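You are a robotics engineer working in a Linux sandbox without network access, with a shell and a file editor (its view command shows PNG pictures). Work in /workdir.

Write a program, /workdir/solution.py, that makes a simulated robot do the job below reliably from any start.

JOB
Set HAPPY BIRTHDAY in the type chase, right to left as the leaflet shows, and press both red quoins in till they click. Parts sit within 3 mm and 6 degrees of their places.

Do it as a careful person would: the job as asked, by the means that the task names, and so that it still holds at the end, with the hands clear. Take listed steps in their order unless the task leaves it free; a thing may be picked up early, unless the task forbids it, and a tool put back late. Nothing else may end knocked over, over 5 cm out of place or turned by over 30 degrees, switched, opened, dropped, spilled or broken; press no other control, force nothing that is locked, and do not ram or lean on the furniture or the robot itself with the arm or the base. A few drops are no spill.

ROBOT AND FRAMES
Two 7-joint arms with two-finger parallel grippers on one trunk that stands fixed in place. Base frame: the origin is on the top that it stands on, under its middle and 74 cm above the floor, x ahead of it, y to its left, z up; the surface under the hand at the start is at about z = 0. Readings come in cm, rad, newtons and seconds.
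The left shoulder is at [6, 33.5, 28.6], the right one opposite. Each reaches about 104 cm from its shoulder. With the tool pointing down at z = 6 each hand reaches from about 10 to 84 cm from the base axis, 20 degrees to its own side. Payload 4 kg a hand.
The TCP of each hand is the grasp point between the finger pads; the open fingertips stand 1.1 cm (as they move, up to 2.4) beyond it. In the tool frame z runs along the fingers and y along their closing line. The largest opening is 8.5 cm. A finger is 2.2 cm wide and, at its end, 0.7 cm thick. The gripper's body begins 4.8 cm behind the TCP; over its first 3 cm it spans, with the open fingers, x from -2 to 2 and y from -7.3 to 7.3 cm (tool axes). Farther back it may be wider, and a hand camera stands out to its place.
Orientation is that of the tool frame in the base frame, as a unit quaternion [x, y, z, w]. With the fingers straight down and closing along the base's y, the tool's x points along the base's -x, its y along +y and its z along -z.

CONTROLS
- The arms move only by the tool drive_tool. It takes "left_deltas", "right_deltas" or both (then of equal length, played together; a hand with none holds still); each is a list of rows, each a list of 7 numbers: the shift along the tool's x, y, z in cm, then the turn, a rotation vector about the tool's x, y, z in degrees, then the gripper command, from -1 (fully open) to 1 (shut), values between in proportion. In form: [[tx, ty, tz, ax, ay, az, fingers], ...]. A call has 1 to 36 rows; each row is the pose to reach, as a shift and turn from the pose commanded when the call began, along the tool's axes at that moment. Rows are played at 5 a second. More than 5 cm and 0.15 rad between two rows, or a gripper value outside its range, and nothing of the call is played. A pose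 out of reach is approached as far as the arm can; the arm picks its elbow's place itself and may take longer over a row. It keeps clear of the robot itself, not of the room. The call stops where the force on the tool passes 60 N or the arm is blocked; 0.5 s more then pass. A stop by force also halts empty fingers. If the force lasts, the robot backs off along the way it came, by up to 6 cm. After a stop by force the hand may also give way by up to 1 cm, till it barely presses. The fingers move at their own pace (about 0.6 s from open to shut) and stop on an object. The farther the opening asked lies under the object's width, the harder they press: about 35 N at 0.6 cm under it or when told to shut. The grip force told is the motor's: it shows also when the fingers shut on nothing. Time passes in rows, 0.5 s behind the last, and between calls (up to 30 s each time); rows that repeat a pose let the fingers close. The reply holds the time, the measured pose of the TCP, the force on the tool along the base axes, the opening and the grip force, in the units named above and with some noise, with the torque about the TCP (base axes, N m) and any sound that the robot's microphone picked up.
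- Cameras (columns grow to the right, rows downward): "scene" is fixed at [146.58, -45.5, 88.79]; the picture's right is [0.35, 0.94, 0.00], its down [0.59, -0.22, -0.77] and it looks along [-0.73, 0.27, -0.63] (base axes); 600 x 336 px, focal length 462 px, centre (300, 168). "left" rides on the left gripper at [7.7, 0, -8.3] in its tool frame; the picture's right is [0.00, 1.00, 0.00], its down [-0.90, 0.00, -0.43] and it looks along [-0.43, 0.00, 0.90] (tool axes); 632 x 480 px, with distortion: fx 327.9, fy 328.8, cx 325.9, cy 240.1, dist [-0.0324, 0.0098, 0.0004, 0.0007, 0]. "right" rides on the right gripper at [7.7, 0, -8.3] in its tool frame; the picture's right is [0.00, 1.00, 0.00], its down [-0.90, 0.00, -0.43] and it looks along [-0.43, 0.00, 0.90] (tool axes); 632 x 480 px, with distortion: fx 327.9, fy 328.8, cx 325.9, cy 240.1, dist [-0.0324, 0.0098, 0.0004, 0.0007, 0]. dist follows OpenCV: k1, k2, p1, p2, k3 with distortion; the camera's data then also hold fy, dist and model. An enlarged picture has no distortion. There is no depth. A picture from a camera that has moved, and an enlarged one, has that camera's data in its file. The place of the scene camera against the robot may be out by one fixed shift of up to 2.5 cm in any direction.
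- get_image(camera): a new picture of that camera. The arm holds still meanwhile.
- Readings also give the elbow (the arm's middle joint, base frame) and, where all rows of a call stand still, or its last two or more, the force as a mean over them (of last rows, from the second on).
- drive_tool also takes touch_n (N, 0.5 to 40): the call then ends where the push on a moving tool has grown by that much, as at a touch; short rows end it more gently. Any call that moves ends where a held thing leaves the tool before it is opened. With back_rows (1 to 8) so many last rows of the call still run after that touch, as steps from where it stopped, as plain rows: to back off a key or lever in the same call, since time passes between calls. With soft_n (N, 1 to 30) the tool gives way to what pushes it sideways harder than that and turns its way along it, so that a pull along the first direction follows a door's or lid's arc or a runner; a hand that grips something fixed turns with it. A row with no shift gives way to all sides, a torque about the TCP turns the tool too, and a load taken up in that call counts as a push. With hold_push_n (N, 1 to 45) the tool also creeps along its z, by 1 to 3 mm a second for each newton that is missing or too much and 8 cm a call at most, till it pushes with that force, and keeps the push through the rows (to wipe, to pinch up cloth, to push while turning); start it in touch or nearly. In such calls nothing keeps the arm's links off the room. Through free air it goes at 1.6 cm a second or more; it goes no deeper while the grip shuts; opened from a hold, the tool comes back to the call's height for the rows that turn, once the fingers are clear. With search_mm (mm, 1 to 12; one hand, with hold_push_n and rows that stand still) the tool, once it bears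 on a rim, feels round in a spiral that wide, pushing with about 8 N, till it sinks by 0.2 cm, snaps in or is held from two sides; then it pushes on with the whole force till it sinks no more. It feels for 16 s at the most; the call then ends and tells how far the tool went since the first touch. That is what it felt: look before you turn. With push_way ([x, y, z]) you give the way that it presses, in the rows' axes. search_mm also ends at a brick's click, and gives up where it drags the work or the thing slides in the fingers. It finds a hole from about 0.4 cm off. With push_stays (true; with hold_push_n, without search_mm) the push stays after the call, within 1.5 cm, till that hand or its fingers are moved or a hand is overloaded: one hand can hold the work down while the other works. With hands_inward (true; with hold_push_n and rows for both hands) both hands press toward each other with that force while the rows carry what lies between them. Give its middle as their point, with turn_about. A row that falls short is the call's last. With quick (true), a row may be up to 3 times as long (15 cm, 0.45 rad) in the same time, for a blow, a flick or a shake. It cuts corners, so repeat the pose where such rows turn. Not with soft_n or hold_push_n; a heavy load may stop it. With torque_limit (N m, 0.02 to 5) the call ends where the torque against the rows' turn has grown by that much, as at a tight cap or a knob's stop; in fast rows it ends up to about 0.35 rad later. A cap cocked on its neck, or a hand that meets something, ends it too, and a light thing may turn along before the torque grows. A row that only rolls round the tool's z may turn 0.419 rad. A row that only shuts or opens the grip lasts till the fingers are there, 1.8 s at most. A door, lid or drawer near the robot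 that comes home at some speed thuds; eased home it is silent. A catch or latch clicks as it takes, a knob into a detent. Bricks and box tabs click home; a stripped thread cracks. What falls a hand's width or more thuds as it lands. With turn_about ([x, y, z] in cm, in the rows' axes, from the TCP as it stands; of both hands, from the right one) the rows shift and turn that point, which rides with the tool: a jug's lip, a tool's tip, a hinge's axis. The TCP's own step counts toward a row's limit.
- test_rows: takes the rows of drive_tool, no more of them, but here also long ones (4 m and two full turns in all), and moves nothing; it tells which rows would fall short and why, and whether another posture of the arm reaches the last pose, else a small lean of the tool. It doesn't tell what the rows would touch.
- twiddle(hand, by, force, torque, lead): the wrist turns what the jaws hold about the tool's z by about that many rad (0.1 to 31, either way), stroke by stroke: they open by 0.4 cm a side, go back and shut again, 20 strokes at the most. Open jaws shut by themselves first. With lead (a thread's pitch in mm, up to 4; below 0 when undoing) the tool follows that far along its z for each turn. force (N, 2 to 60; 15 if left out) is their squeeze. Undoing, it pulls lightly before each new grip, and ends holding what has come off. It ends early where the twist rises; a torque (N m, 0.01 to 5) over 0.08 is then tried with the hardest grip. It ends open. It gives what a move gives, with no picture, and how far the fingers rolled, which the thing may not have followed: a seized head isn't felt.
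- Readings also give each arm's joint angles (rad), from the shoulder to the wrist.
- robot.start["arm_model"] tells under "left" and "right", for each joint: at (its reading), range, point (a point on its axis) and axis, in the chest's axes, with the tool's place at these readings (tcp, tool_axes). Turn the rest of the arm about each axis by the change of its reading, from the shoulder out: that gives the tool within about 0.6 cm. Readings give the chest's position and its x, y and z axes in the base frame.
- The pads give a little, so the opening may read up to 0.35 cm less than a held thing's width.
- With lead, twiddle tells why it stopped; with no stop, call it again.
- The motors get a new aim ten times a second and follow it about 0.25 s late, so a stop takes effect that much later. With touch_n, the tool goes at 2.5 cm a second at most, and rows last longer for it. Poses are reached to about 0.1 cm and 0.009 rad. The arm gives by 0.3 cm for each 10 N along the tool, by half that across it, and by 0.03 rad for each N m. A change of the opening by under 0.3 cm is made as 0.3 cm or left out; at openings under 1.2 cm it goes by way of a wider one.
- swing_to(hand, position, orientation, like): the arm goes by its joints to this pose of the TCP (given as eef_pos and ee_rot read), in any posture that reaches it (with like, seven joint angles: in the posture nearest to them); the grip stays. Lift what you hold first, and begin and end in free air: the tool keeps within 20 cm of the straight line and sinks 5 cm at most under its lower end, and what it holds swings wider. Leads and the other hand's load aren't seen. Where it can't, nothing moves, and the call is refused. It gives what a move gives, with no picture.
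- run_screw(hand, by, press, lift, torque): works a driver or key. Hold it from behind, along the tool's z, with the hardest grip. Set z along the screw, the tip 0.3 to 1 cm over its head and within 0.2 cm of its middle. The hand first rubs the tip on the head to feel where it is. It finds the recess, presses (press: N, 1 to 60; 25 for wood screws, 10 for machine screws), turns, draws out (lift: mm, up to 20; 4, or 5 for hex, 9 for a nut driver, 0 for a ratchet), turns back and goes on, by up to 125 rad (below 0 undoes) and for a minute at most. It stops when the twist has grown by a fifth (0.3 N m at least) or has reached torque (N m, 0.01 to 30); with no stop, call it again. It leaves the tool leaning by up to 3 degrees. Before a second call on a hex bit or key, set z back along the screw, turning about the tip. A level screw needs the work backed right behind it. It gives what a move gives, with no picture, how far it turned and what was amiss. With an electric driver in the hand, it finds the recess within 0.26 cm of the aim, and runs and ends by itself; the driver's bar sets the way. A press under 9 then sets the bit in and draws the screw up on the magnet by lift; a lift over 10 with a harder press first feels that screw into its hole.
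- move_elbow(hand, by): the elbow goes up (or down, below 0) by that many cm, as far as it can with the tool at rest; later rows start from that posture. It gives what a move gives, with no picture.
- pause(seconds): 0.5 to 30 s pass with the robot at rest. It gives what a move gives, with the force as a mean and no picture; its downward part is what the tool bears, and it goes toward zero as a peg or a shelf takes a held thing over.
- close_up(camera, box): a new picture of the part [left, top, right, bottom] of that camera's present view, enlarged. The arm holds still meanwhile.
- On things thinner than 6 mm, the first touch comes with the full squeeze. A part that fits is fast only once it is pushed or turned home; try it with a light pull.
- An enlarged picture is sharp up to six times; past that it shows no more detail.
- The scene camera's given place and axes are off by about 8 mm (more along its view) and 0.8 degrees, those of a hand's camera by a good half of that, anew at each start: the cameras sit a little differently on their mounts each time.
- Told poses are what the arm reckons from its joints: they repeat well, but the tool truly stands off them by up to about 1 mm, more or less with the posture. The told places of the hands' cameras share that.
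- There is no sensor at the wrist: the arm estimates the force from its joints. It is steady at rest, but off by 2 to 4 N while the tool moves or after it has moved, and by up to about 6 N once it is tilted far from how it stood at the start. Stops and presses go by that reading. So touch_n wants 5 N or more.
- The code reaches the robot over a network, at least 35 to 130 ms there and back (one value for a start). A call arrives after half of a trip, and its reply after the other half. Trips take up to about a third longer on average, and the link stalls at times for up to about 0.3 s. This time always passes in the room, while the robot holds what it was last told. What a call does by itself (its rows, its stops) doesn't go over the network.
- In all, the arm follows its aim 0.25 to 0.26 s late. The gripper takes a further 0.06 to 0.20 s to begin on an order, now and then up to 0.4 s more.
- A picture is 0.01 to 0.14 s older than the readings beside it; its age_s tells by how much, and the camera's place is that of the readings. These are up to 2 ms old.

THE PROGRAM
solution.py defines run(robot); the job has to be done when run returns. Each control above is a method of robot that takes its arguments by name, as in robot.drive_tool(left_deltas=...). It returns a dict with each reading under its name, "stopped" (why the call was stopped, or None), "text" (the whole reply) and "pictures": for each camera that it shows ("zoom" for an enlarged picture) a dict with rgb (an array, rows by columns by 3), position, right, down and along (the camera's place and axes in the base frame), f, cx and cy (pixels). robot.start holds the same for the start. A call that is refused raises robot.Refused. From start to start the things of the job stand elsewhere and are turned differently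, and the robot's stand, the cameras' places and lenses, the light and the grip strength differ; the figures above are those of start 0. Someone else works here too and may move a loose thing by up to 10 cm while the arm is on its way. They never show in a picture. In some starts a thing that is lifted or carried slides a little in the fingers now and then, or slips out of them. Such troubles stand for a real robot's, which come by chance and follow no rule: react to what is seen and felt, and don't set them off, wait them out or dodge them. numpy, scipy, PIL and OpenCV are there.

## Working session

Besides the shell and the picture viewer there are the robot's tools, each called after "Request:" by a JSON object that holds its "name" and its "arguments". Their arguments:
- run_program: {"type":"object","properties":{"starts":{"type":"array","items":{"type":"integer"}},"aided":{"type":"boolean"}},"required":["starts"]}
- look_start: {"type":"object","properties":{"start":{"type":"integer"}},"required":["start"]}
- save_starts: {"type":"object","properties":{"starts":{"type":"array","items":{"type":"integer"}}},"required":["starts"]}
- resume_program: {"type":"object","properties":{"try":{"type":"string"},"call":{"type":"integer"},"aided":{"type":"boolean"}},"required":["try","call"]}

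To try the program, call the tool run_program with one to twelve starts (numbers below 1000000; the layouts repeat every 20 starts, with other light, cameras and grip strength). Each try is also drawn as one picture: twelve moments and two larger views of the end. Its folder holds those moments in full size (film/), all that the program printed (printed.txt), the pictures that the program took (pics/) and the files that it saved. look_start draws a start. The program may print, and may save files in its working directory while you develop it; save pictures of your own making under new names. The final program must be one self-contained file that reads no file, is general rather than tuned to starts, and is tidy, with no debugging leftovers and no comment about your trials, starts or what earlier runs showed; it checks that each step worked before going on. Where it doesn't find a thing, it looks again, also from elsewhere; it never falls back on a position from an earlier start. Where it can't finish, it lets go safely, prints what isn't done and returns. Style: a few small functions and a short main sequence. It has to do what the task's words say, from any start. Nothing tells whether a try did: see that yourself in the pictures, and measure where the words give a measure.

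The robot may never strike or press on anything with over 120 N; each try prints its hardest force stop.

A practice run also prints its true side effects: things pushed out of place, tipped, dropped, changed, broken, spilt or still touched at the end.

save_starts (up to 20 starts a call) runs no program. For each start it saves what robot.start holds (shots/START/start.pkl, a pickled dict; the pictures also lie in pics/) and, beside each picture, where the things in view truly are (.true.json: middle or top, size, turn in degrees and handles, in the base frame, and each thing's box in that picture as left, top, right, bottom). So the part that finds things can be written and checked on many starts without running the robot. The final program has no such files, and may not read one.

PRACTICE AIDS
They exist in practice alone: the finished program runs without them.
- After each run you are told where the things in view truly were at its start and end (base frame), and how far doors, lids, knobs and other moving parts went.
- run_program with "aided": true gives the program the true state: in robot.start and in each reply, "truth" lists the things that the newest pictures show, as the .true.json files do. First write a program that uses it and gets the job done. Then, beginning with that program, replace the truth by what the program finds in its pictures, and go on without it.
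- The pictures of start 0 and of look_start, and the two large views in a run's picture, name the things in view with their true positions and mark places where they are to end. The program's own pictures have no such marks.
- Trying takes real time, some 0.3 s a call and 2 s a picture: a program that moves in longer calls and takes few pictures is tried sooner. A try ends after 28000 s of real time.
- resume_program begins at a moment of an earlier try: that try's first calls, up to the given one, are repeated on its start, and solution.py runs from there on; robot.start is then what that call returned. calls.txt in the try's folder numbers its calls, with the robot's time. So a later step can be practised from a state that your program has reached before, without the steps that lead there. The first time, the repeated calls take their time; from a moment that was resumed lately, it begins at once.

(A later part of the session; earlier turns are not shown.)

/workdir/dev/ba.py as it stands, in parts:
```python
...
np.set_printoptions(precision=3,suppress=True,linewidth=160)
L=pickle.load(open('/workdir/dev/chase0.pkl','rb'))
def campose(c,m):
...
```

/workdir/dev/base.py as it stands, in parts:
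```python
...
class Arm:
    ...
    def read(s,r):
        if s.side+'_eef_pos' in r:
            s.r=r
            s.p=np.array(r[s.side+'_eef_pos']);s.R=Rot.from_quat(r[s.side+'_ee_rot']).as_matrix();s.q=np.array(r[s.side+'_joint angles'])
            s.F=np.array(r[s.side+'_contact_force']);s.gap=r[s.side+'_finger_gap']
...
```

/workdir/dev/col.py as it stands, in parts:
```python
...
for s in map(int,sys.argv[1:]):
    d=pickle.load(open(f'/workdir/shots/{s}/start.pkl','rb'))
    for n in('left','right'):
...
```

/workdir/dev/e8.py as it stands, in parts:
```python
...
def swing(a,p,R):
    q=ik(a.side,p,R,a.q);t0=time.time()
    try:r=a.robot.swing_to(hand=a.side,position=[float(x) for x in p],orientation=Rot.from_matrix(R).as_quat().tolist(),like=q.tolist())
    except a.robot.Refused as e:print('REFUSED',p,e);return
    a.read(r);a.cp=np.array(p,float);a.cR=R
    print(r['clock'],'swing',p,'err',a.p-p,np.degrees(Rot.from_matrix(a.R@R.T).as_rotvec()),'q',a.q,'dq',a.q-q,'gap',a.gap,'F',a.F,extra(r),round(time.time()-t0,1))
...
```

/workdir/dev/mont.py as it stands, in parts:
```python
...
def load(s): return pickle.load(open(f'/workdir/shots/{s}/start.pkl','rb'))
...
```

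View /workdir/view/a.png

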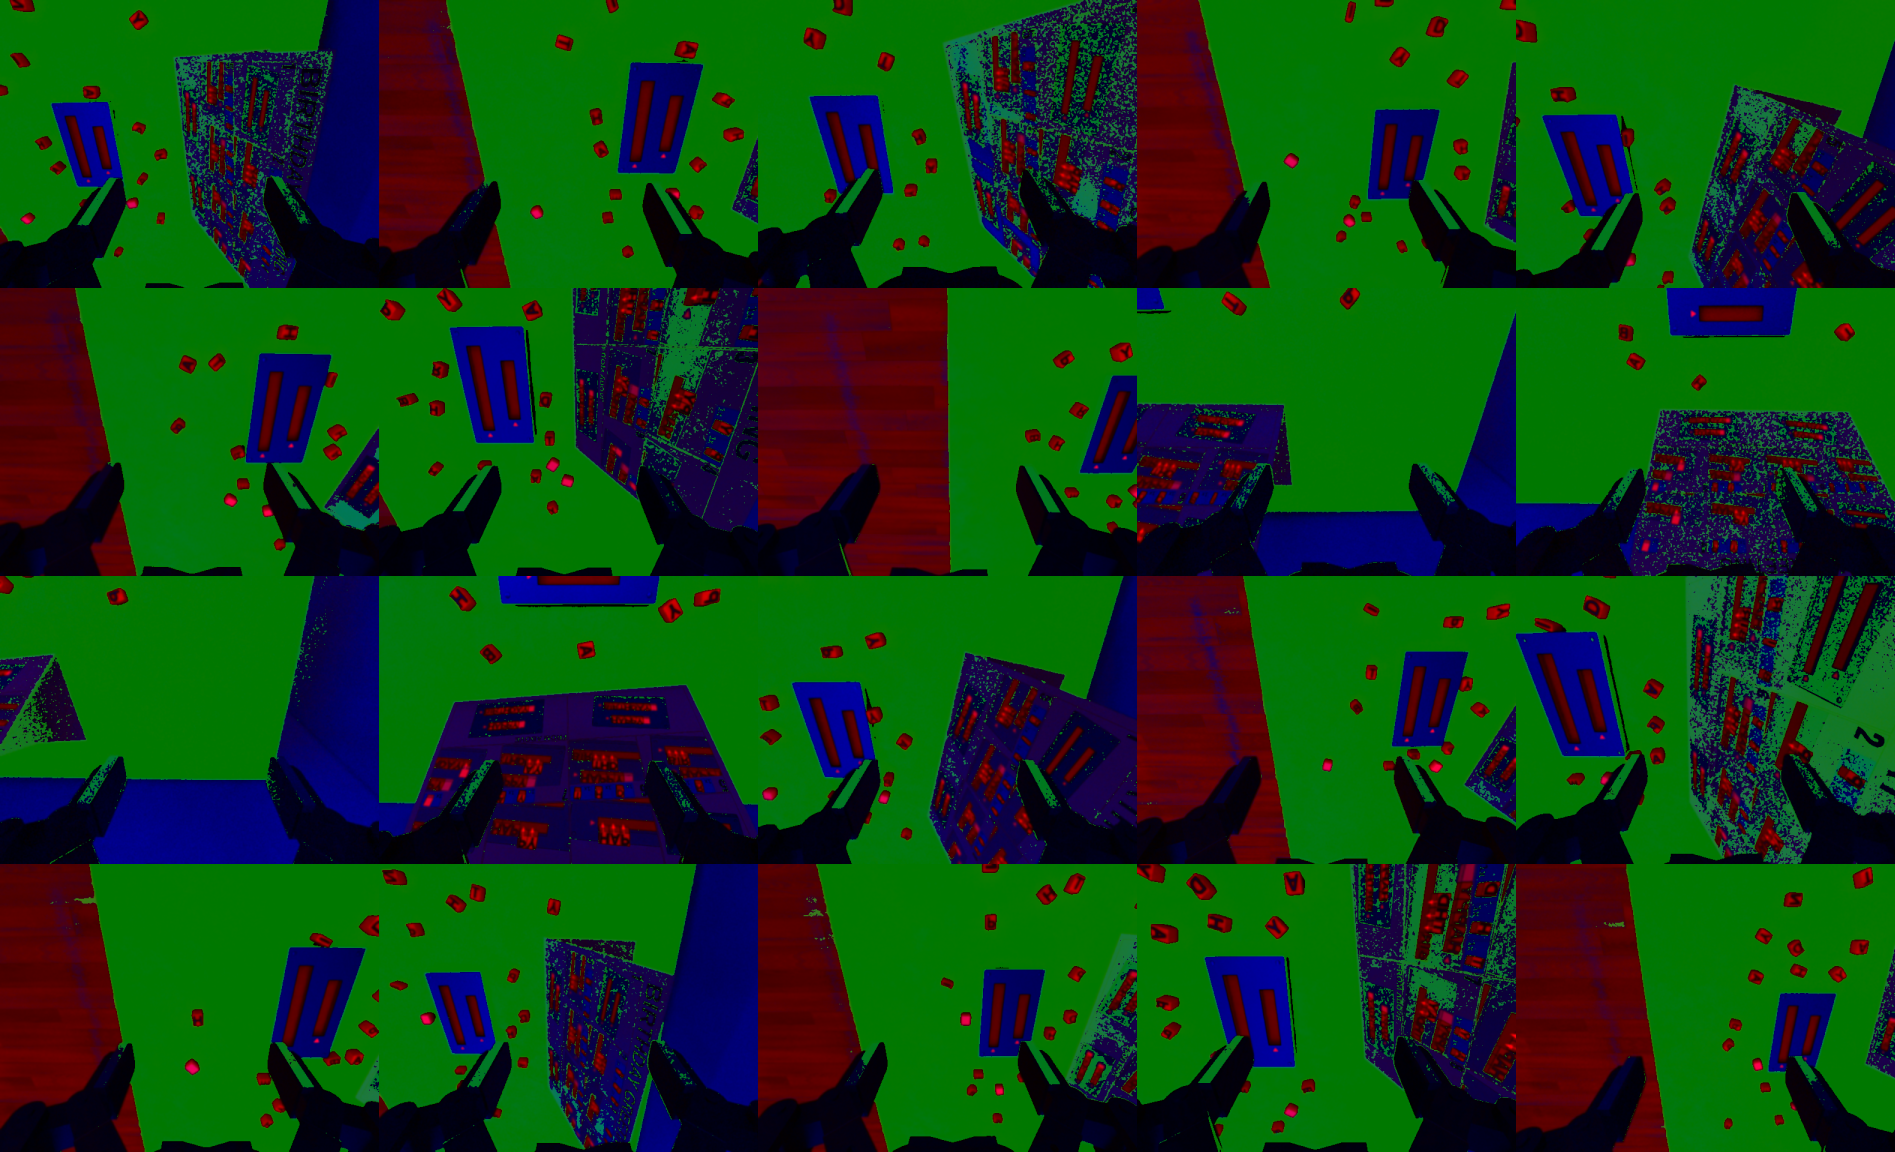

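```bash
mkdir -p /workdir/src && cd /workdir && cat > src/a_head.py <<'E'
"""Set HAPPY BIRTHDAY in the type chase and lock both lines with their quoins.

Lengths are in cm and angles in rad. A pose on the table is (x, y, yaw) in the base frame.
The chase's own x points to its red arrows and its y to the short slot; a block stands
right when its yaw is that of the chase.
"""
import itertools
from collections import namedtuple
from dataclasses import dataclass

import cv2
import numpy as np
from scipy import ndimage
from scipy.optimize import least_squares
from scipy.spatial.transform import Rotation as Rot

# ---------------------------------------------------------------- the things of the job

Line = namedtuple("Line", "names y length")
QUOIN = "quoin"
LINES = (Line((*"HAPPY", QUOIN), 2.8, 11.25), Line((*"BIRTHDAY", QUOIN), -2.8, 16.16))
CHASE_HALF, CHASE_TOP, SLOT_WIDTH, SLOT_FLOOR = np.array([11.0, 6.25]), 1.8, 2.45, 0.8
LEAFLET_HALF, LEAFLET_TOP, LEAFLET_LEAN = np.array([21.0, 9.65]), 26.5, 0.47
DEPTH, HEIGHT, RELIEF = 2.4, 2.1, 0.22
WIDTHS = {"H": 1.84, "A": 2.04, "P": 1.64, "Y": 1.95, "B": 1.76, "I": 1.0, "R": 1.78, "T": 1.69,
          "D": 1.9, "E": 1.5, "N": 1.97, QUOIN: 2.0}
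# Middle lines of each letter's strokes as it prints, as x, y, x, y, ... in mm.
STROKES = {
    "H": ([-5.85, -11, -5.85, 11], [5.85, -11, 5.85, 11], [-5.85, .3, 5.85, .3]),
    "A": ([-7.3, -11, 0, 10.5, 7.3, -11], [-4.5, -3.1, 4.5, -3.1]),
    "P": ([-4.85, -11, -4.85, 11], [-4.85, 7.8, 1.2, 7.8, 3.8, 6.6, 4.8, 3.5, 3.8, .3, 1.2, -1, -4.85, -1]),
    "Y": ([-7.1, 11, 0, -.5, 7.1, 11], [0, -.5, 0, -11]),
    "B": ([-5.4, -11, -5.4, 11], [-5.4, 7.9, 1.5, 7.9, 3.9, 6.8, 4.5, 4.5, 3.6, 1.8, 1, .4, -5.4, .4],
          [1, .4, 4.2, -.8, 5.4, -3.7, 4.5, -6.6, 1.8, -7.9, -5.4, -7.9]),
    "I": ([0, -11, 0, 11],),
    "R": ([-5.7, -11, -5.7, 11], [1, -.6, 6.4, -11],
          [-5.7, 7.9, 1.3, 7.9, 4, 6.7, 4.9, 3.7, 3.8, .7, 1.2, -.6, -5.7, -.6]),
    "T": ([-6, 7.85, 6, 7.85], [0, 7.85, 0, -11]),
    "D": ([-6, -11, -6, 11], [-6, 7.85, 0, 7.85, 4.2, 5.8, 6, 0, 4.2, -5.8, 0, -7.85, -6, -7.85]),
    "E": ([-4.4, -11, -4.4, 11], [-4.4, 7.85, 4.8, 7.85], [-4.4, .3, 4.4, .3], [-4.4, -7.85, 4.8, -7.85]),
    "N": ([-6.6, -11, -6.6, 11], [6.6, -11, 6.6, 11], [-6, 9.5, 6, -9.5]),
}


@dataclass(eq=False)
class Part:
    """A block or quoin as last seen; name is None for a thing that couldn't be read."""
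    name: str
    pose: np.ndarray
    base: float = 0.0
    misfit: float = 1.0


class Trouble(Exception):
    """A step didn't work out."""


# ---------------------------------------------------------------- plane geometry

def spin(yaw):
    return np.array([[np.cos(yaw), -np.sin(yaw)], [np.sin(yaw), np.cos(yaw)]])


def to_world(pose, xy):
    return xy @ spin(pose[2]).T + pose[:2]


def to_local(pose, xy):
    return (xy - pose[:2]) @ spin(pose[2])


def at_height(xy, z):
    return np.concatenate([xy, np.full(np.shape(xy)[:-1] + (1,), z)], -1)


def wrap(angle):
    return (angle + np.pi) % (2 * np.pi) - np.pi


def apart(a, b):
    return np.linalg.norm(np.asarray(a)[..., :2] - np.asarray(b)[..., :2], axis=-1)


def grid(middle, half, step):
    """Points of a square, indexed by x and then y."""
    ticks = np.arange(-half, half + step / 2, step)
    return np.stack(np.meshgrid(ticks, ticks, indexing="ij"), -1) + middle[:2]


def outside(local, half):
    """How far points lie outside a centred rectangle; negative within."""
    return np.maximum(np.abs(local[..., 0]) - half[0], np.abs(local[..., 1]) - half[1])

E
cat > src/b_view.py <<'E'

# ---------------------------------------------------------------- pictures

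def table_colour(rgb):
    pixels = cv2.resize(rgb, None, fx=0.125, fy=0.125, interpolation=cv2.INTER_AREA).reshape(-1, 3).astype(float)
    green = (pixels[:, 1] - np.maximum(pixels[:, 0], pixels[:, 2])) / (pixels.sum(1) + 150)
    return np.median(pixels[green >= np.percentile(green, 90) - 0.008], 0)


class View:
    """A picture in shares of the table's colour. mount corrects the camera's told place and axes."""

    def __init__(self, picture, mount, white=None):
        self.picture = picture
        self.white = table_colour(picture["rgb"]) if white is None else white
        self.colours = (picture["rgb"] / self.white).astype(np.float32)
        self.remount(mount)

    def remount(self, mount):
        told = Rot.from_matrix(np.column_stack([self.picture[key] for key in ("right", "down", "along")]))
        self.eye = self.picture["position"] + told.apply(mount[:3])
        self.axes = (told * Rot.from_rotvec(mount[3:])).as_matrix()

    def pixels(self, xy, z):
        camera = self.picture
        ray = (at_height(xy, z) - self.eye) @ self.axes
        x, y = np.moveaxis(ray[..., :2] / np.maximum(ray[..., 2:], 1e-3), -1, 0).clip(-2, 2)
        k1, k2, p1, p2, k3 = camera.get("dist", np.zeros(5))
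        r2 = x * x + y * y
        swell = 1 + r2 * (k1 + r2 * (k2 + r2 * k3))
        u = x * swell + 2 * p1 * x * y + p2 * (r2 + 2 * x * x)
        v = y * swell + 2 * p2 * x * y + p1 * (r2 + 2 * y * y)
        return np.stack([camera["cx"] + camera["f"] * u, camera["cy"] + camera.get("fy", camera["f"]) * v], -1)

    def shows(self, xy, z, margin=0.0):
        at, border = self.pixels(xy, z), margin * self.scale(xy)[..., None]
        return ((at > border) & (at < self.colours.shape[1::-1] - border)).all(-1)

    def scale(self, xy):
        """Pixels per cm at points of the table."""
        return self.picture["f"] / np.linalg.norm(at_height(xy, HEIGHT) - self.eye, axis=-1)

    def sample(self, xy, z):
        """Red, green and blue at a sheet of points; black outside the picture."""
        at = (self.pixels(xy, z) - 0.5).astype(np.float32)
        return np.moveaxis(cv2.remap(self.colours, at, None, cv2.INTER_LINEAR), -1, 0)

    def along_rays(self, xy, z, new_z):
        return self.eye[:2] + (xy - self.eye[:2]) * (self.eye[2] - new_z) / (self.eye[2] - z)


def is_table(colours):
    red, green, blue = ndimage.gaussian_filter(colours, (0, 1, 1))
    return (np.abs(red - blue) < 0.12 * green) & (red + blue < 2.11 * green) & (green > 0.33)


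def warmth(colours):
    """High on wood and on red; near zero on the table, the chase, ink and the fingers."""
    return colours[0] - colours[2]


# ---------------------------------------------------------------- reading blocks

def letter_distances(name):
    """Distance from the mirrored letter's outline on a 0.2 mm grid, negative on the ink."""
    ink = np.zeros((201, 201), np.uint8)
    for stroke in STROKES[name]:
        points = np.reshape(stroke, (-1, 2))[:, ::-1] * [5, -5] + 100
        cv2.polylines(ink, [np.int32(points * 16)], False, 1, 16, shift=4)
    ink[:, :53] = ink[:, 148:] = 0
    return 0.02 * (ndimage.distance_transform_edt(1 - ink) - ndimage.distance_transform_edt(ink))


LETTERS = {name: letter_distances(name) for name in STROKES}


def box_outline(top, foot, half):
    """How far rays pass from a box, given where they cross the planes of its top and foot."""
    middle, run = (top + foot) / 2, (top - foot) / 2
    (x, y), (dx, dy) = np.moveaxis(middle, -1, 0), np.moveaxis(run, -1, 0)
    across = (np.abs(x * dy - y * dx) - half[0] * np.abs(dy) - half[1] * np.abs(dx)) / (np.hypot(dx, dy) + 1e-6)
    return np.maximum(outside(np.abs(middle) - np.abs(run), half), across)


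def draw_block(view, xy, name, pose, base, blur):
    """The shares that top, the two sides and the letter take of points in the plane of the top."""
    def cover(distance):
        return 0.5 - 0.5 * np.tanh(distance / blur)

    half = WIDTHS[name] / 2, DEPTH / 2
    top = to_local(pose, xy)
    rise = to_local(pose, view.along_rays(xy, base + HEIGHT, base + HEIGHT + 1)) - top
    face = cover(outside(top, half))
    sides = cover(box_outline(top, top - HEIGHT * rise, half)) - face
    past = (np.abs(top) - half) * np.abs(rise[..., ::-1])
    flank = cover((past[..., 1] - past[..., 0]) / (np.linalg.norm(rise, axis=-1) + 1e-6))
    ink = np.zeros_like(face)
    if name in LETTERS:
        cells = [np.moveaxis(top + height * rise, -1, 0) * 50 + 100 for height in (0, RELIEF / 2, RELIEF)]
        ink = cover(np.min([ndimage.map_coordinates(LETTERS[name], at, order=1, cval=2) for at in cells], 0))
    return np.stack([face * (1 - ink), sides * flank, sides * (1 - flank), ink], -1)


def patch(view, middle, z, step):
    """Points of a square round a block, and the picture's warmth there."""
    xy = grid(middle, 3.2, 0.04)
    every = round(step / 0.04)
    seen = ndimage.uniform_filter(warmth(view.sample(xy, z)), every | 1)
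    return xy[::every, ::every], seen[::every, ::every]


def guess_blocks(view, spot, base, names):
    """The likeliest names and poses for the thing at a spot."""
    xy, seen = patch(view, view.along_rays(spot, base + HEIGHT / 2, base + HEIGHT), base + HEIGHT, 0.16)
    guesses = []
    for name, yaw in itertools.product(names, np.radians(range(0, 360, 15))):
        drawn = draw_block(view, xy[4:-4, 4:-4], name, np.r_[spot, yaw], base, 0.16) @ [1, 0.7, 0.7, 0.15]
        scores = cv2.matchTemplate(seen, drawn.astype(np.float32), cv2.TM_CCOEFF_NORMED)
        cell = np.unravel_index(scores.argmax(), scores.shape)
        guesses.append((scores.max(), name, np.r_[spot + (np.array(cell) - 4) * 0.16, yaw]))
    chosen = []
    for _, name, pose in sorted(guesses, key=lambda guess: -guess[0]):
        if len(chosen) < 5 and not any(name == n and abs(wrap(pose[2] - p[2])) < 0.6 for n, p in chosen):
            chosen.append((name, pose))
    return chosen


def fit_block(view, name, pose, base, top_only=False):
    """Shift and turn a block's drawing until it matches the picture; misfit is the share left unexplained."""
    xy, seen = patch(view, view.along_rays(pose[:2], base + HEIGHT / 2, base + HEIGHT), base + HEIGHT, 0.08)
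    top = to_local(pose, xy)
    foot = top if top_only else to_local(pose, view.along_rays(xy, base + HEIGHT, base))
    half = WIDTHS[name] / 2, DEPTH / 2
    near = outside(top, half) < 0 if top_only else box_outline(top, foot, half) < 0.6
    xy, seen, blur = xy[near], seen[near], np.hypot(0.06, 1.1 / view.scale(pose[:2]))

    def errors(pose):
        shares = np.column_stack([draw_block(view, xy, name, pose, base, blur), np.ones(len(xy))])
        return shares @ np.linalg.lstsq(shares, seen, rcond=1e-3)[0] - seen

    fit = least_squares(errors, pose, max_nfev=12, xtol=1e-4)
    return Part(name, fit.x, base, 2 * fit.cost / (len(seen) * seen.var() + 1e-9))


def read_block(view, spot, base=0.0):
    red, green, blue = view.sample(grid(spot, 0.8, 0.1), base + HEIGHT / 2).mean((1, 2))
    names = [QUOIN] if red - green > 1.5 * (green - blue) + 0.35 * red else LETTERS
    fits = [fit_block(view, name, pose, base) for name, pose in guess_blocks(view, spot, base, names)]
    return min(fits, key=lambda part: part.misfit)

E
cat > dev/t_read.py <<'E'
import pickle,time,sys
exec(open('/workdir/src/a_head.py').read()+open('/workdir/src/b_view.py').read())
np.set_printoptions(precision=3,suppress=True,linewidth=160)
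m,w,g=pickle.load(open('/workdir/dev/cal0.pkl','rb'));m=m[:6]
L=pickle.load(open('/workdir/dev/blocks0.pkl','rb'))
T=[('H',53.6,-17.4,104),('A',60.6,-16,124),('P',64,5,53),('P',50.2,5.9,-25),('Y',77.7,8.6,82),('B',79.6,-13.1,-168),('I',35.6,-16.1,114),('R',92.4,-6.4,-128),('T',41.2,-23.3,-17),('H',57,10.3,-163),('D',17.3,-1,-176),('A',41.9,-3.1,-6),('Y',29.2,8.4,34),('E',72.3,-11.9,2),('N',26.3,-12.2,-1)]
for k,(n,x,y,a) in enumerate(T):
    v=View(L[2*k]['pic'],m)
    for vv in(v,View(L[2*k+1]['pic'],m,v.white)):
        t=time.time();spot=np.array([x+.3,y-.2])
        F=sorted([fit_block(vv,nn,p,0) for nn,p in guess_blocks(vv,spot,0,LETTERS)],key=lambda p:p.misfit)
        p=F[0];print(n,p.name,p.pose[:2]-[x,y],round(np.degrees(wrap(p.pose[2]-np.radians(a))),1),[(f.name,round(f.misfit,3)) for f in F],round(float(vv.scale(spot))),round(time.time()-t,2))
E
python3 dev/t_read.py | sed 's/np.float64//g'
```

```text
H H [0.127 0.032] 0.7 [('H', (0.049)), ('H', (0.058)), ('N', (0.204)), ('N', (0.204)), ('R', (0.277))] 15 0.17
H H [0.114 0.018] 0.6 [('H', (0.048)), ('H', (0.059)), ('N', (0.274)), ('N', (0.274)), ('R', (0.318))] 109 0.16
A A [0.034 0.008] 0.4 [('A', (0.034)), ('Y', (0.211)), ('R', (0.299)), ('N', (0.326)), ('P', (0.354))] 15 0.17
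A A [ 0.035 -0.01 ] 0.3 [('A', (0.029)), ('Y', (0.296)), ('R', (0.366)), ('N', (0.433)), ('P', (0.455))] 109 0.16
P P [ 0.057 -0.01 ] 1.9 [('P', (0.051)), ('R', (0.211)), ('E', (0.26)), ('I', (0.355)), ('I', (0.355))] 15 0.17
P P [ 0.059 -0.018] 0.9 [('P', (0.035)), ('R', (0.232)), ('B', (0.306)), ('E', (0.319)), ('I', (0.449))] 107 0.17
P P [ 0.002 -0.014] 0.8 [('P', (0.048)), ('R', (0.188)), ('E', (0.264)), ('B', (0.267)), ('H', (0.296))] 15 0.18
P P [-0.019 -0.041] 0.7 [('P', (0.042)), ('R', (0.213)), ('B', (0.309)), ('E', (0.321)), ('H', (0.374))] 107 0.17
Y Y [-0.061 -0.043] 0.5 [('Y', (0.037)), ('A', (0.117)), ('T', (0.145)), ('Y', (0.202)), ('T', (0.229))] 12 0.19
Y Y [-0.078 -0.05 ] 0.7 [('Y', (0.049)), ('A', (0.178)), ('T', (0.254)), ('Y', (0.308)), ('T', (0.384))] 101 0.18
B B [-0.034  0.015] 3.3 [('B', (0.134)), ('N', (0.149)), ('N', (0.149)), ('B', (0.154)), ('R', (0.193))] 12 0.16
B B [-0.132  0.04 ] 0.9 [('B', (0.1)), ('B', (0.179)), ('R', (0.238)), ('R', (0.24)), ('D', (0.254))] 102 0.17
I I [0.063 0.061] -0.1 [('I', (0.039)), ('I', (0.039)), ('P', (0.416)), ('E', (0.422)), ('R', (0.439))] 16 0.18
I I [0.053 0.045] -0.1 [('I', (0.051)), ('I', (0.051)), ('E', (0.499)), ('P', (0.505)), ('R', (0.512))] 106 0.18
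R R [-0.152  0.12 ] 8.0 [('R', (0.557)), ('N', (0.558)), ('N', (0.558)), ('H', (0.576)), ('H', (0.58))] 9 0.17
R R [-0.08  0.08] 8.8 [('R', (0.673)), ('N', (0.676)), ('N', (0.676)), ('H', (0.691)), ('H', (0.695))] 99 0.16
T T [0.126 0.054] 0.3 [('T', (0.032)), ('Y', (0.169)), ('T', (0.222)), ('E', (0.279)), ('R', (0.288))] 15 0.17
T T [0.12  0.045] 0.7 [('T', (0.026)), ('Y', (0.237)), ('T', (0.273)), ('E', (0.361)), ('R', (0.365))] 109 0.16
H H [ 0.033 -0.045] -0.5 [('H', (0.058)), ('H', (0.064)), ('N', (0.179)), ('N', (0.179)), ('R', (0.217))] 14 0.18
H H [ 0.034 -0.058] -0.1 [('H', (0.051)), ('H', (0.055)), ('N', (0.224)), ('N', (0.224)), ('R', (0.265))] 100 0.16
D D [0.052 0.076] 0.1 [('D', (0.044)), ('B', (0.242)), ('D', (0.246)), ('R', (0.325)), ('B', (0.371))] 16 0.17
D D [0.052 0.074] 0.0 [('D', (0.057)), ('B', (0.313)), ('D', (0.315)), ('R', (0.404)), ('B', (0.465))] 106 0.18
A A [0.14  0.013] 0.1 [('A', (0.041)), ('Y', (0.209)), ('P', (0.343)), ('R', (0.359)), ('B', (0.359))] 15 0.17
A A [ 0.08  -0.012] 0.3 [('A', (0.027)), ('Y', (0.276)), ('B', (0.424)), ('R', (0.429)), ('P', (0.437))] 109 0.17
Y Y [0.071 0.02 ] -0.5 [('Y', (0.031)), ('A', (0.151)), ('T', (0.185)), ('R', (0.278)), ('T', (0.292))] 15 0.17
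Y Y [0.07  0.018] -0.3 [('Y', (0.032)), ('A', (0.185)), ('T', (0.27)), ('R', (0.338)), ('N', (0.417))] 101 0.19
E E [0.047 0.067] -0.1 [('E', (0.079)), ('P', (0.217)), ('B', (0.256)), ('R', (0.295)), ('I', (0.363))] 14 0.18
E E [0.01  0.042] 0.0 [('E', (0.044)), ('P', (0.269)), ('B', (0.272)), ('E', (0.314)), ('B', (0.333))] 108 0.17
N N [0.085 0.022] -0.1 [('N', (0.07)), ('N', (0.07)), ('H', (0.246)), ('H', (0.247)), ('R', (0.418))] 16 0.16
N N [0.064 0.002] -179.7 [('N', (0.06)), ('N', (0.06)), ('H', (0.319)), ('H', (0.321)), ('R', (0.506))] 106 0.18
```

```bash
cd /workdir && cat > src/c_find.py <<'E'

def warm_spots(view):
    """Middles of block-sized things of wood or red that have table round them."""
    step = 0.25
    xy = grid(view.eye, min(75, 2.5 * view.eye[2]), step)
    colours = view.sample(xy, HEIGHT / 2)
    warm = (ndimage.gaussian_filter(warmth(colours), 0.6) > 0.14).astype(np.uint8)
    warm = cv2.morphologyEx(warm, cv2.MORPH_CLOSE, np.ones((4, 4), np.uint8))
    mass = ndimage.gaussian_filter(warm.astype(float), 0.8 / step)
    ring = np.abs(apart(grid(np.zeros(2), 4, step), [0, 0]) - 3.3) < 0.4
    bare = cv2.filter2D(is_table(colours).astype(np.float32), -1, ring / ring.sum())
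    peaks = (mass == ndimage.maximum_filter(mass, 11)) & (mass > 0.25) & (bare > 0.35)
    return [spot for spot in xy[peaks] if view.shows(spot, HEIGHT / 2, margin=2.0)]


def shows_bare_table(view, part):
    return is_table(view.sample(grid(part.pose, 0.4, 0.2), part.base + HEIGHT / 2)).all()


# ---------------------------------------------------------------- finding the chase and the leaflet

MAP_STEP = 0.5
MAP = grid(np.array([50.0, 0.0]), 68, MAP_STEP)


def map_layers(views, z):
    """Where any of the views shows table, and where wood, in the plane at height z."""
    samples = [view.sample(MAP, z) for view in views]
    return np.float32([np.any([is_table(colours) for colours in samples], 0),
                       np.any([warmth(colours) > 0.12 for colours in samples], 0)])


def best_place(layers, stencil, size, yaws):
    """The score and the pose at which a stencil of weights agrees best with the map's layers."""
    found = []
    for yaw in yaws:
        weights = stencil(grid(np.zeros(2), size, MAP_STEP) @ spin(yaw))
        scores = sum(cv2.filter2D(layer, -1, np.float32(weight), borderType=cv2.BORDER_CONSTANT)
                     for layer, weight in zip(layers, weights))
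        found.append((scores.max(), np.r_[MAP.reshape(-1, 2)[scores.argmax()], yaw]))
    return max(found, key=lambda place: place[0])


def share(mask):
    return mask / mask.sum()


def slot_distance(local):
    return np.min([outside(local - [0, line.y], (line.length / 2, SLOT_WIDTH / 2)) for line in LINES], 0)


def find_chase(views):
    def stencil(local):
        rim, slots = outside(local, CHASE_HALF), slot_distance(local) < 0
        return share((rim > 0) & (rim < 2)) - share(rim < 0), share(slots) - share((rim < 0) & ~slots)

    score, pose = best_place(map_layers(views, CHASE_TOP), stencil, 16, np.radians(range(0, 360, 4)))
    return pose if score > 1.0 else None


def find_leaflet(table, chase):
    """The pose of the leaflet's foot, with its y pointing away from the chase."""
    def stencil(local):
        rim = outside(local, LEAFLET_HALF)
        front = local[..., 1] < -LEAFLET_HALF[1]
        beside = (local[..., 1] < 0) & ~front
        edge = (rim > 0) & (rim < 3)
        return [share(edge & front) + 0.7 * share(edge & beside) - 2 * share(rim < 0) - share((rim < 0) & (rim > -2))]

    score, pose = best_place([table], stencil, 28, chase[2] + np.radians(range(-60, 61, 2)))
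    return pose if score > 1.0 else None


def chase_edges(ends):
    """Points on the edges of the plate and of its slots' empty parts, with normals that point off the plate."""
    points, normals = [], []
    frames = [(0.0, CHASE_HALF, 1, np.inf)]
    frames += [(line.y, np.array([line.length, SLOT_WIDTH]) / 2, -1, end) for line, end in zip(LINES, ends)]
    for (y, half, facing, end), axis, side in itertools.product(frames, (0, 1), (-1, 1)):
        across, along = np.eye(2)[axis], np.eye(2)[1 - axis]
        for step in np.arange(0.5 - half[1 - axis], half[1 - axis] - 0.45, 0.25):
            point = side * half * across + step * along + [0, y]
            if end > half[0] - 0.5 or point[0] < end - 1.5:
                points.append(point)
                normals.append(facing * side * across)
    return np.array(points), np.array(normals)


def trace_edges(view, pose, points, normals, reach):
    """The edge points that the view shows, their normals, and the camera's rays to where each is seen."""
    ticks = np.arange(-reach - 0.2, reach + 0.2, 0.02)
    xy = to_world(pose, points[:, None] + ticks[:, None] * normals[:, None])
    _, green, blue = view.sample(xy, CHASE_TOP)
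    grey = blue - green
    drop = -ndimage.gaussian_filter1d(grey, 3 + 4 * reach, axis=1, order=1)
    rows, at = np.arange(len(points)), drop[:, 10:-10].argmax(1) + 10
    before, after = (ndimage.uniform_filter1d(grey, 7, axis=1)[rows, at + shift] for shift in (-7, 7))
    good = (before > 0.07) & (before - after > 0.06) & view.shows(xy[:, [0, -1]], CHASE_TOP).all(1)
    rays = (at_height(xy[rows, at], CHASE_TOP) - view.eye) @ view.axes
    return points[good], normals[good], rays[good]


def edge_errors(view, pose, points, normals, rays):
    rays = rays @ view.axes.T
    seen = view.eye[:2] + rays[:, :2] * (CHASE_TOP - view.eye[2]) / rays[:, 2:]
    return ((to_local(pose, seen) - points) * normals).sum(1)


def fit_chase(views, pose, ends, mount=None):
    """Fit the chase's pose to its edges and, if one is given, the camera's mount too. None if they don't match."""
    edges = chase_edges(ends)
    prior = np.r_[[1e-3] * 3, [0.1] * 3, [8.0] * 3]
    values = np.r_[pose, [] if mount is None else mount]

    def errors(values, traces):
        if mount is not None:
            for view in views:
                view.remount(values[3:])
        misses = [edge_errors(view, values[:3], *trace) for view, trace in zip(views, traces)]
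        return np.concatenate(misses + [(values - np.r_[pose, np.zeros(6)][:len(values)]) * prior[:len(values)] / 10])

    for reach in (1.3, 0.6, 0.25, 0.15):
        traces = [trace_edges(view, values[:3], *edges, reach) for view in views]
        values = least_squares(errors, values, args=(traces,), loss="cauchy", f_scale=reach / 5, x_scale="jac").x
    matched = np.abs(errors(values, traces)[:-len(values)]) < 0.06
    normals = np.concatenate([trace[1] for trace in traces])[matched]
    return values if (np.abs(normals).sum(0) > np.array([12, 50]) * len(views)).all() else None

E
cat > dev/t_find.py <<'E'
import pickle,time,sys,json
exec(''.join(open('/workdir/src/'+f).read() for f in('a_head.py','b_view.py','c_find.py')))
np.set_printoptions(precision=3,suppress=True,linewidth=160)
L=pickle.load(open('/workdir/dev/chase0.pkl','rb'))
print(pickle.load(open('/workdir/dev/cal0.pkl','rb'))[:2])
for tag in('chase','chasez'):
    W=[View(l['pic'],np.zeros(6)) for l in L if l['tag']=='chase']
    V=[View(l['pic'],np.zeros(6),w.white) for l,w in zip([l for l in L if l['tag']==tag],W)]
    t=time.time();p=find_chase(V[:1]);print(p,time.time()-t)
    t=time.time();v=fit_chase(V,p,[9,9],np.zeros(6));print(v[:6],np.degrees(v[6:]),time.time()-t)
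    for x in V:
        t=time.time();q=fit_chase([x],v[:3]+[.5,-.4,.03],[9,9]);tr=trace_edges(x,q,*chase_edges([9,9]),.15);e=edge_errors(x,q,*tr)
        print(x.eye,q-v[:3],len(e),np.median(np.abs(e)).round(3),fit_chase([x],v[:3]+[.3,-.2,.01],[-6,-6])-v[:3],round(time.time()-t,2))
for s in range(20):
    d=pickle.load(open(f'/workdir/shots/{s}/start.pkl','rb'));V=[View(d['pictures'][n],np.zeros(6)) for n in('left','right')]
    T={}
    for n in('left','right','scene'):
        for t in json.load(open(f'/workdir/shots/{s}/pics/000_{n}.true.json'))['things']:T[tuple(t['centre'])]=t
    c=find_chase(V+[View(d['pictures']['scene'],np.zeros(6))]);lf=[t for t in T.values() if 'leaf' in t['name']]
    l=None if c is None else find_leaflet(map_layers(V,0)[0],c)
    print(s,c,l,lf and (lf[0]['centre'],round(np.radians(lf[0]['yaw']),2)),[len(warm_spots(v)) for v in V])
E
python3 dev/t_find.py | sed 's/np.float64//g'
```

```text
(array([ 0.133, -0.046,  0.323, -0.   , -0.   , -0.013, -0.001]), array([55.089, -5.972,  1.76 ,  0.002]))
[55. -6.  0.] 0.36147403717041016
[55.081 -5.98   0.002  0.134 -0.047  0.156] [-0.102 -0.01  -0.768] 0.3045492172241211
[48.465 -4.756 23.359] [-0.032  0.016 -0.   ] 451 0.01 [-0.029  0.012 -0.   ] 0.04
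[56.846 -4.826 25.141] [ 0.005 -0.005 -0.   ] 498 0.01 [ 0.006 -0.008 -0.   ] 0.04
[45.217 -5.025 17.422] [-0.055 -0.003  0.   ] 435 0.01 [-0.049 -0.007  0.   ] 0.04
[52.198  1.085 23.298] [-0.007 -0.045 -0.001] 498 0.01 [-0.006 -0.045 -0.001] 0.04
[55.574 -5.979 25.42 ] [ 0.03   0.008 -0.   ] 498 0.01 [0.031 0.001 0.   ] 0.04
[55.475 -0.275 16.299] [ 0.008  0.003 -0.   ] 480 0.01 [ 0.009  0.008 -0.   ] 0.04
[59.956  0.155 23.499] [0.014 0.002 0.   ] 498 0.01 [0.016 0.003 0.   ] 0.04
[62.176 -5.175 23.329] [-0.013  0.004  0.   ] 479 0.01 [-0.013  0.001  0.   ] 0.04
[59.996 -5.035 16.429] [ 0.002 -0.005  0.   ] 408 0.01 [ 0.003 -0.007  0.   ] 0.04
[69.08  -5.293 19.417] [ 0.013  0.005 -0.   ] 427 0.01 [-0.015  0.006 -0.001] 0.04
[60.247 -9.888 23.37 ] [-0.008  0.003  0.   ] 480 0.01 [-0.008  0.001  0.001] 0.04
[ 55.235 -11.836  23.42 ] [-0.005 -0.002 -0.   ] 498 0.01 [-0.005 -0.004  0.   ] 0.04
[55. -6.  0.] 0.35623764991760254
[55.075 -5.979  0.     0.137 -0.049  0.163] [-0.1   -0.036 -0.686] 0.30327320098876953
[48.446 -4.763 23.331] [-0.021  0.018 -0.   ] 440 0.01 [-0.02   0.018 -0.   ] 0.04
[56.844 -4.823 25.133] [ 0.015 -0.008 -0.   ] 449 0.01 [ 0.02  -0.011 -0.001] 0.04
[45.229 -5.012 17.435] [-0.032 -0.003 -0.   ] 436 0.01 [-0.03  -0.005  0.   ] 0.04
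[52.211  1.075 23.28 ] [-0.022 -0.012 -0.   ] 488 0.01 [-0.021 -0.012 -0.   ] 0.04
[55.577 -5.987 25.412] [0.012 0.004 0.   ] 498 0.01 [ 0.012  0.001 -0.   ] 0.04
[55.468 -0.276 16.302] [ 0.012 -0.    -0.   ] 482 0.01 [0.014 0.004 0.   ] 0.04
[59.958  0.152 23.491] [ 0.02  -0.006  0.   ] 482 0.01 [ 0.02  -0.006  0.   ] 0.04
[62.175 -5.168 23.331] [-0.011 -0.003 -0.   ] 444 0.01 [-0.015 -0.003  0.   ] 0.04
[59.985 -5.038 16.421] [ 0.002 -0.003  0.   ] 410 0.01 [-0.    -0.005  0.   ] 0.04
[69.077 -5.296 19.4  ] [0.005 0.009 0.   ] 445 0.01 [-0.008  0.009  0.   ] 0.04
[60.244 -9.869 23.352] [ 0.002  0.002 -0.   ] 461 0.01 [ 0.004  0.002 -0.   ] 0.04
[ 55.232 -11.835  23.412] [-0.003 -0.001 -0.   ] 498 0.01 [-0.002 -0.002 -0.   ] 0.04
0 [55.5  -5.5   0.07] [55.5   25.5    0.105] ([55.7, 25.5, 13.3], (0.07)) [15, 14]
1 [55.5 -5.5  0. ] [53.    26.     0.209] ([54.2, 25.6, 13.3], (0.21)) [8, 14]
2 [55.5 -6.5  0. ] [63.    24.    -0.244] ([62.2, 23.8, 13.3], (-0.23)) [9, 12]
3 [55.    -6.5    6.213] None ([46.6, 18.0, 13.3], (0.02)) [14, 8]
4 [28.5   -7.5    4.747] [60.    -3.5    4.677] ([59.7, -4.0, 13.3], (-1.59)) [2, 4]
5 [32.    -3.     4.677] [58.5   -6.     4.782] ([58.6, -6.1, 13.3], (-1.5)) [1, 5]
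6 [56.  -6.5  0. ] [61.5   23.5   -0.209] ([61.3, 24.0, 13.3], (-0.21)) [11, 12]
7 [55.   -5.5   0.07] [60.5   22.5   -0.035] ([58.7, 22.2, 13.3], (-0.03)) [7, 9]
8 [55.  -5.5  0. ] [58.5   23.5   -0.035] ([58.7, 23.0, 13.3], (-0.05)) [14, 13]
9 [55.  -5.5  0. ] [49.   23.    0.14] ([42.8, 21.1, 13.3], (0.12)) [13, 15]
10 [55.5 -5.5  0. ] [63.   21.5  -0.07] ([62.7, 21.2, 13.3], (-0.05)) [12, 10]
11 [28.5   -4.5    4.747] [57.     1.     4.922] ([56.7, 0.9, 13.3], (-1.36)) [2, 6]
12 [54.5 -6.5  0. ] [58.5  22.5  -0.07] ([58.9, 21.9, 13.3], (-0.05)) [8, 11]
13 [30.    -3.5    4.677] [61.5   -2.     4.573] ([60.6, -1.5, 13.3], (-1.71)) [4, 5]
14 [55. -5.  0.] [65.5   23.     0.035] ([60.4, 22.3, 13.3], (0.0)) [8, 12]
15 [55.5  -5.5   0.14] [56.  23.5  0. ] ([51.3, 23.3, 13.3], (0.0)) [11, 12]
16 [30.    -1.5    4.747] [57.5    4.5    4.817] ([57.4, 4.1, 13.3], (-1.45)) [4, 2]
17 [55. -6.  0.] [52.   24.    0.07] ([48.5, 23.3, 13.3], (0.07)) [12, 13]
18 [54.5   -5.5    6.213] [55.5   20.5    6.283] ([55.6, 20.8, 13.3], (0.0)) [10, 9]
19 [53.     6.     3.072] [ 59.    -25.5     3.142] [] [14, 8]
```

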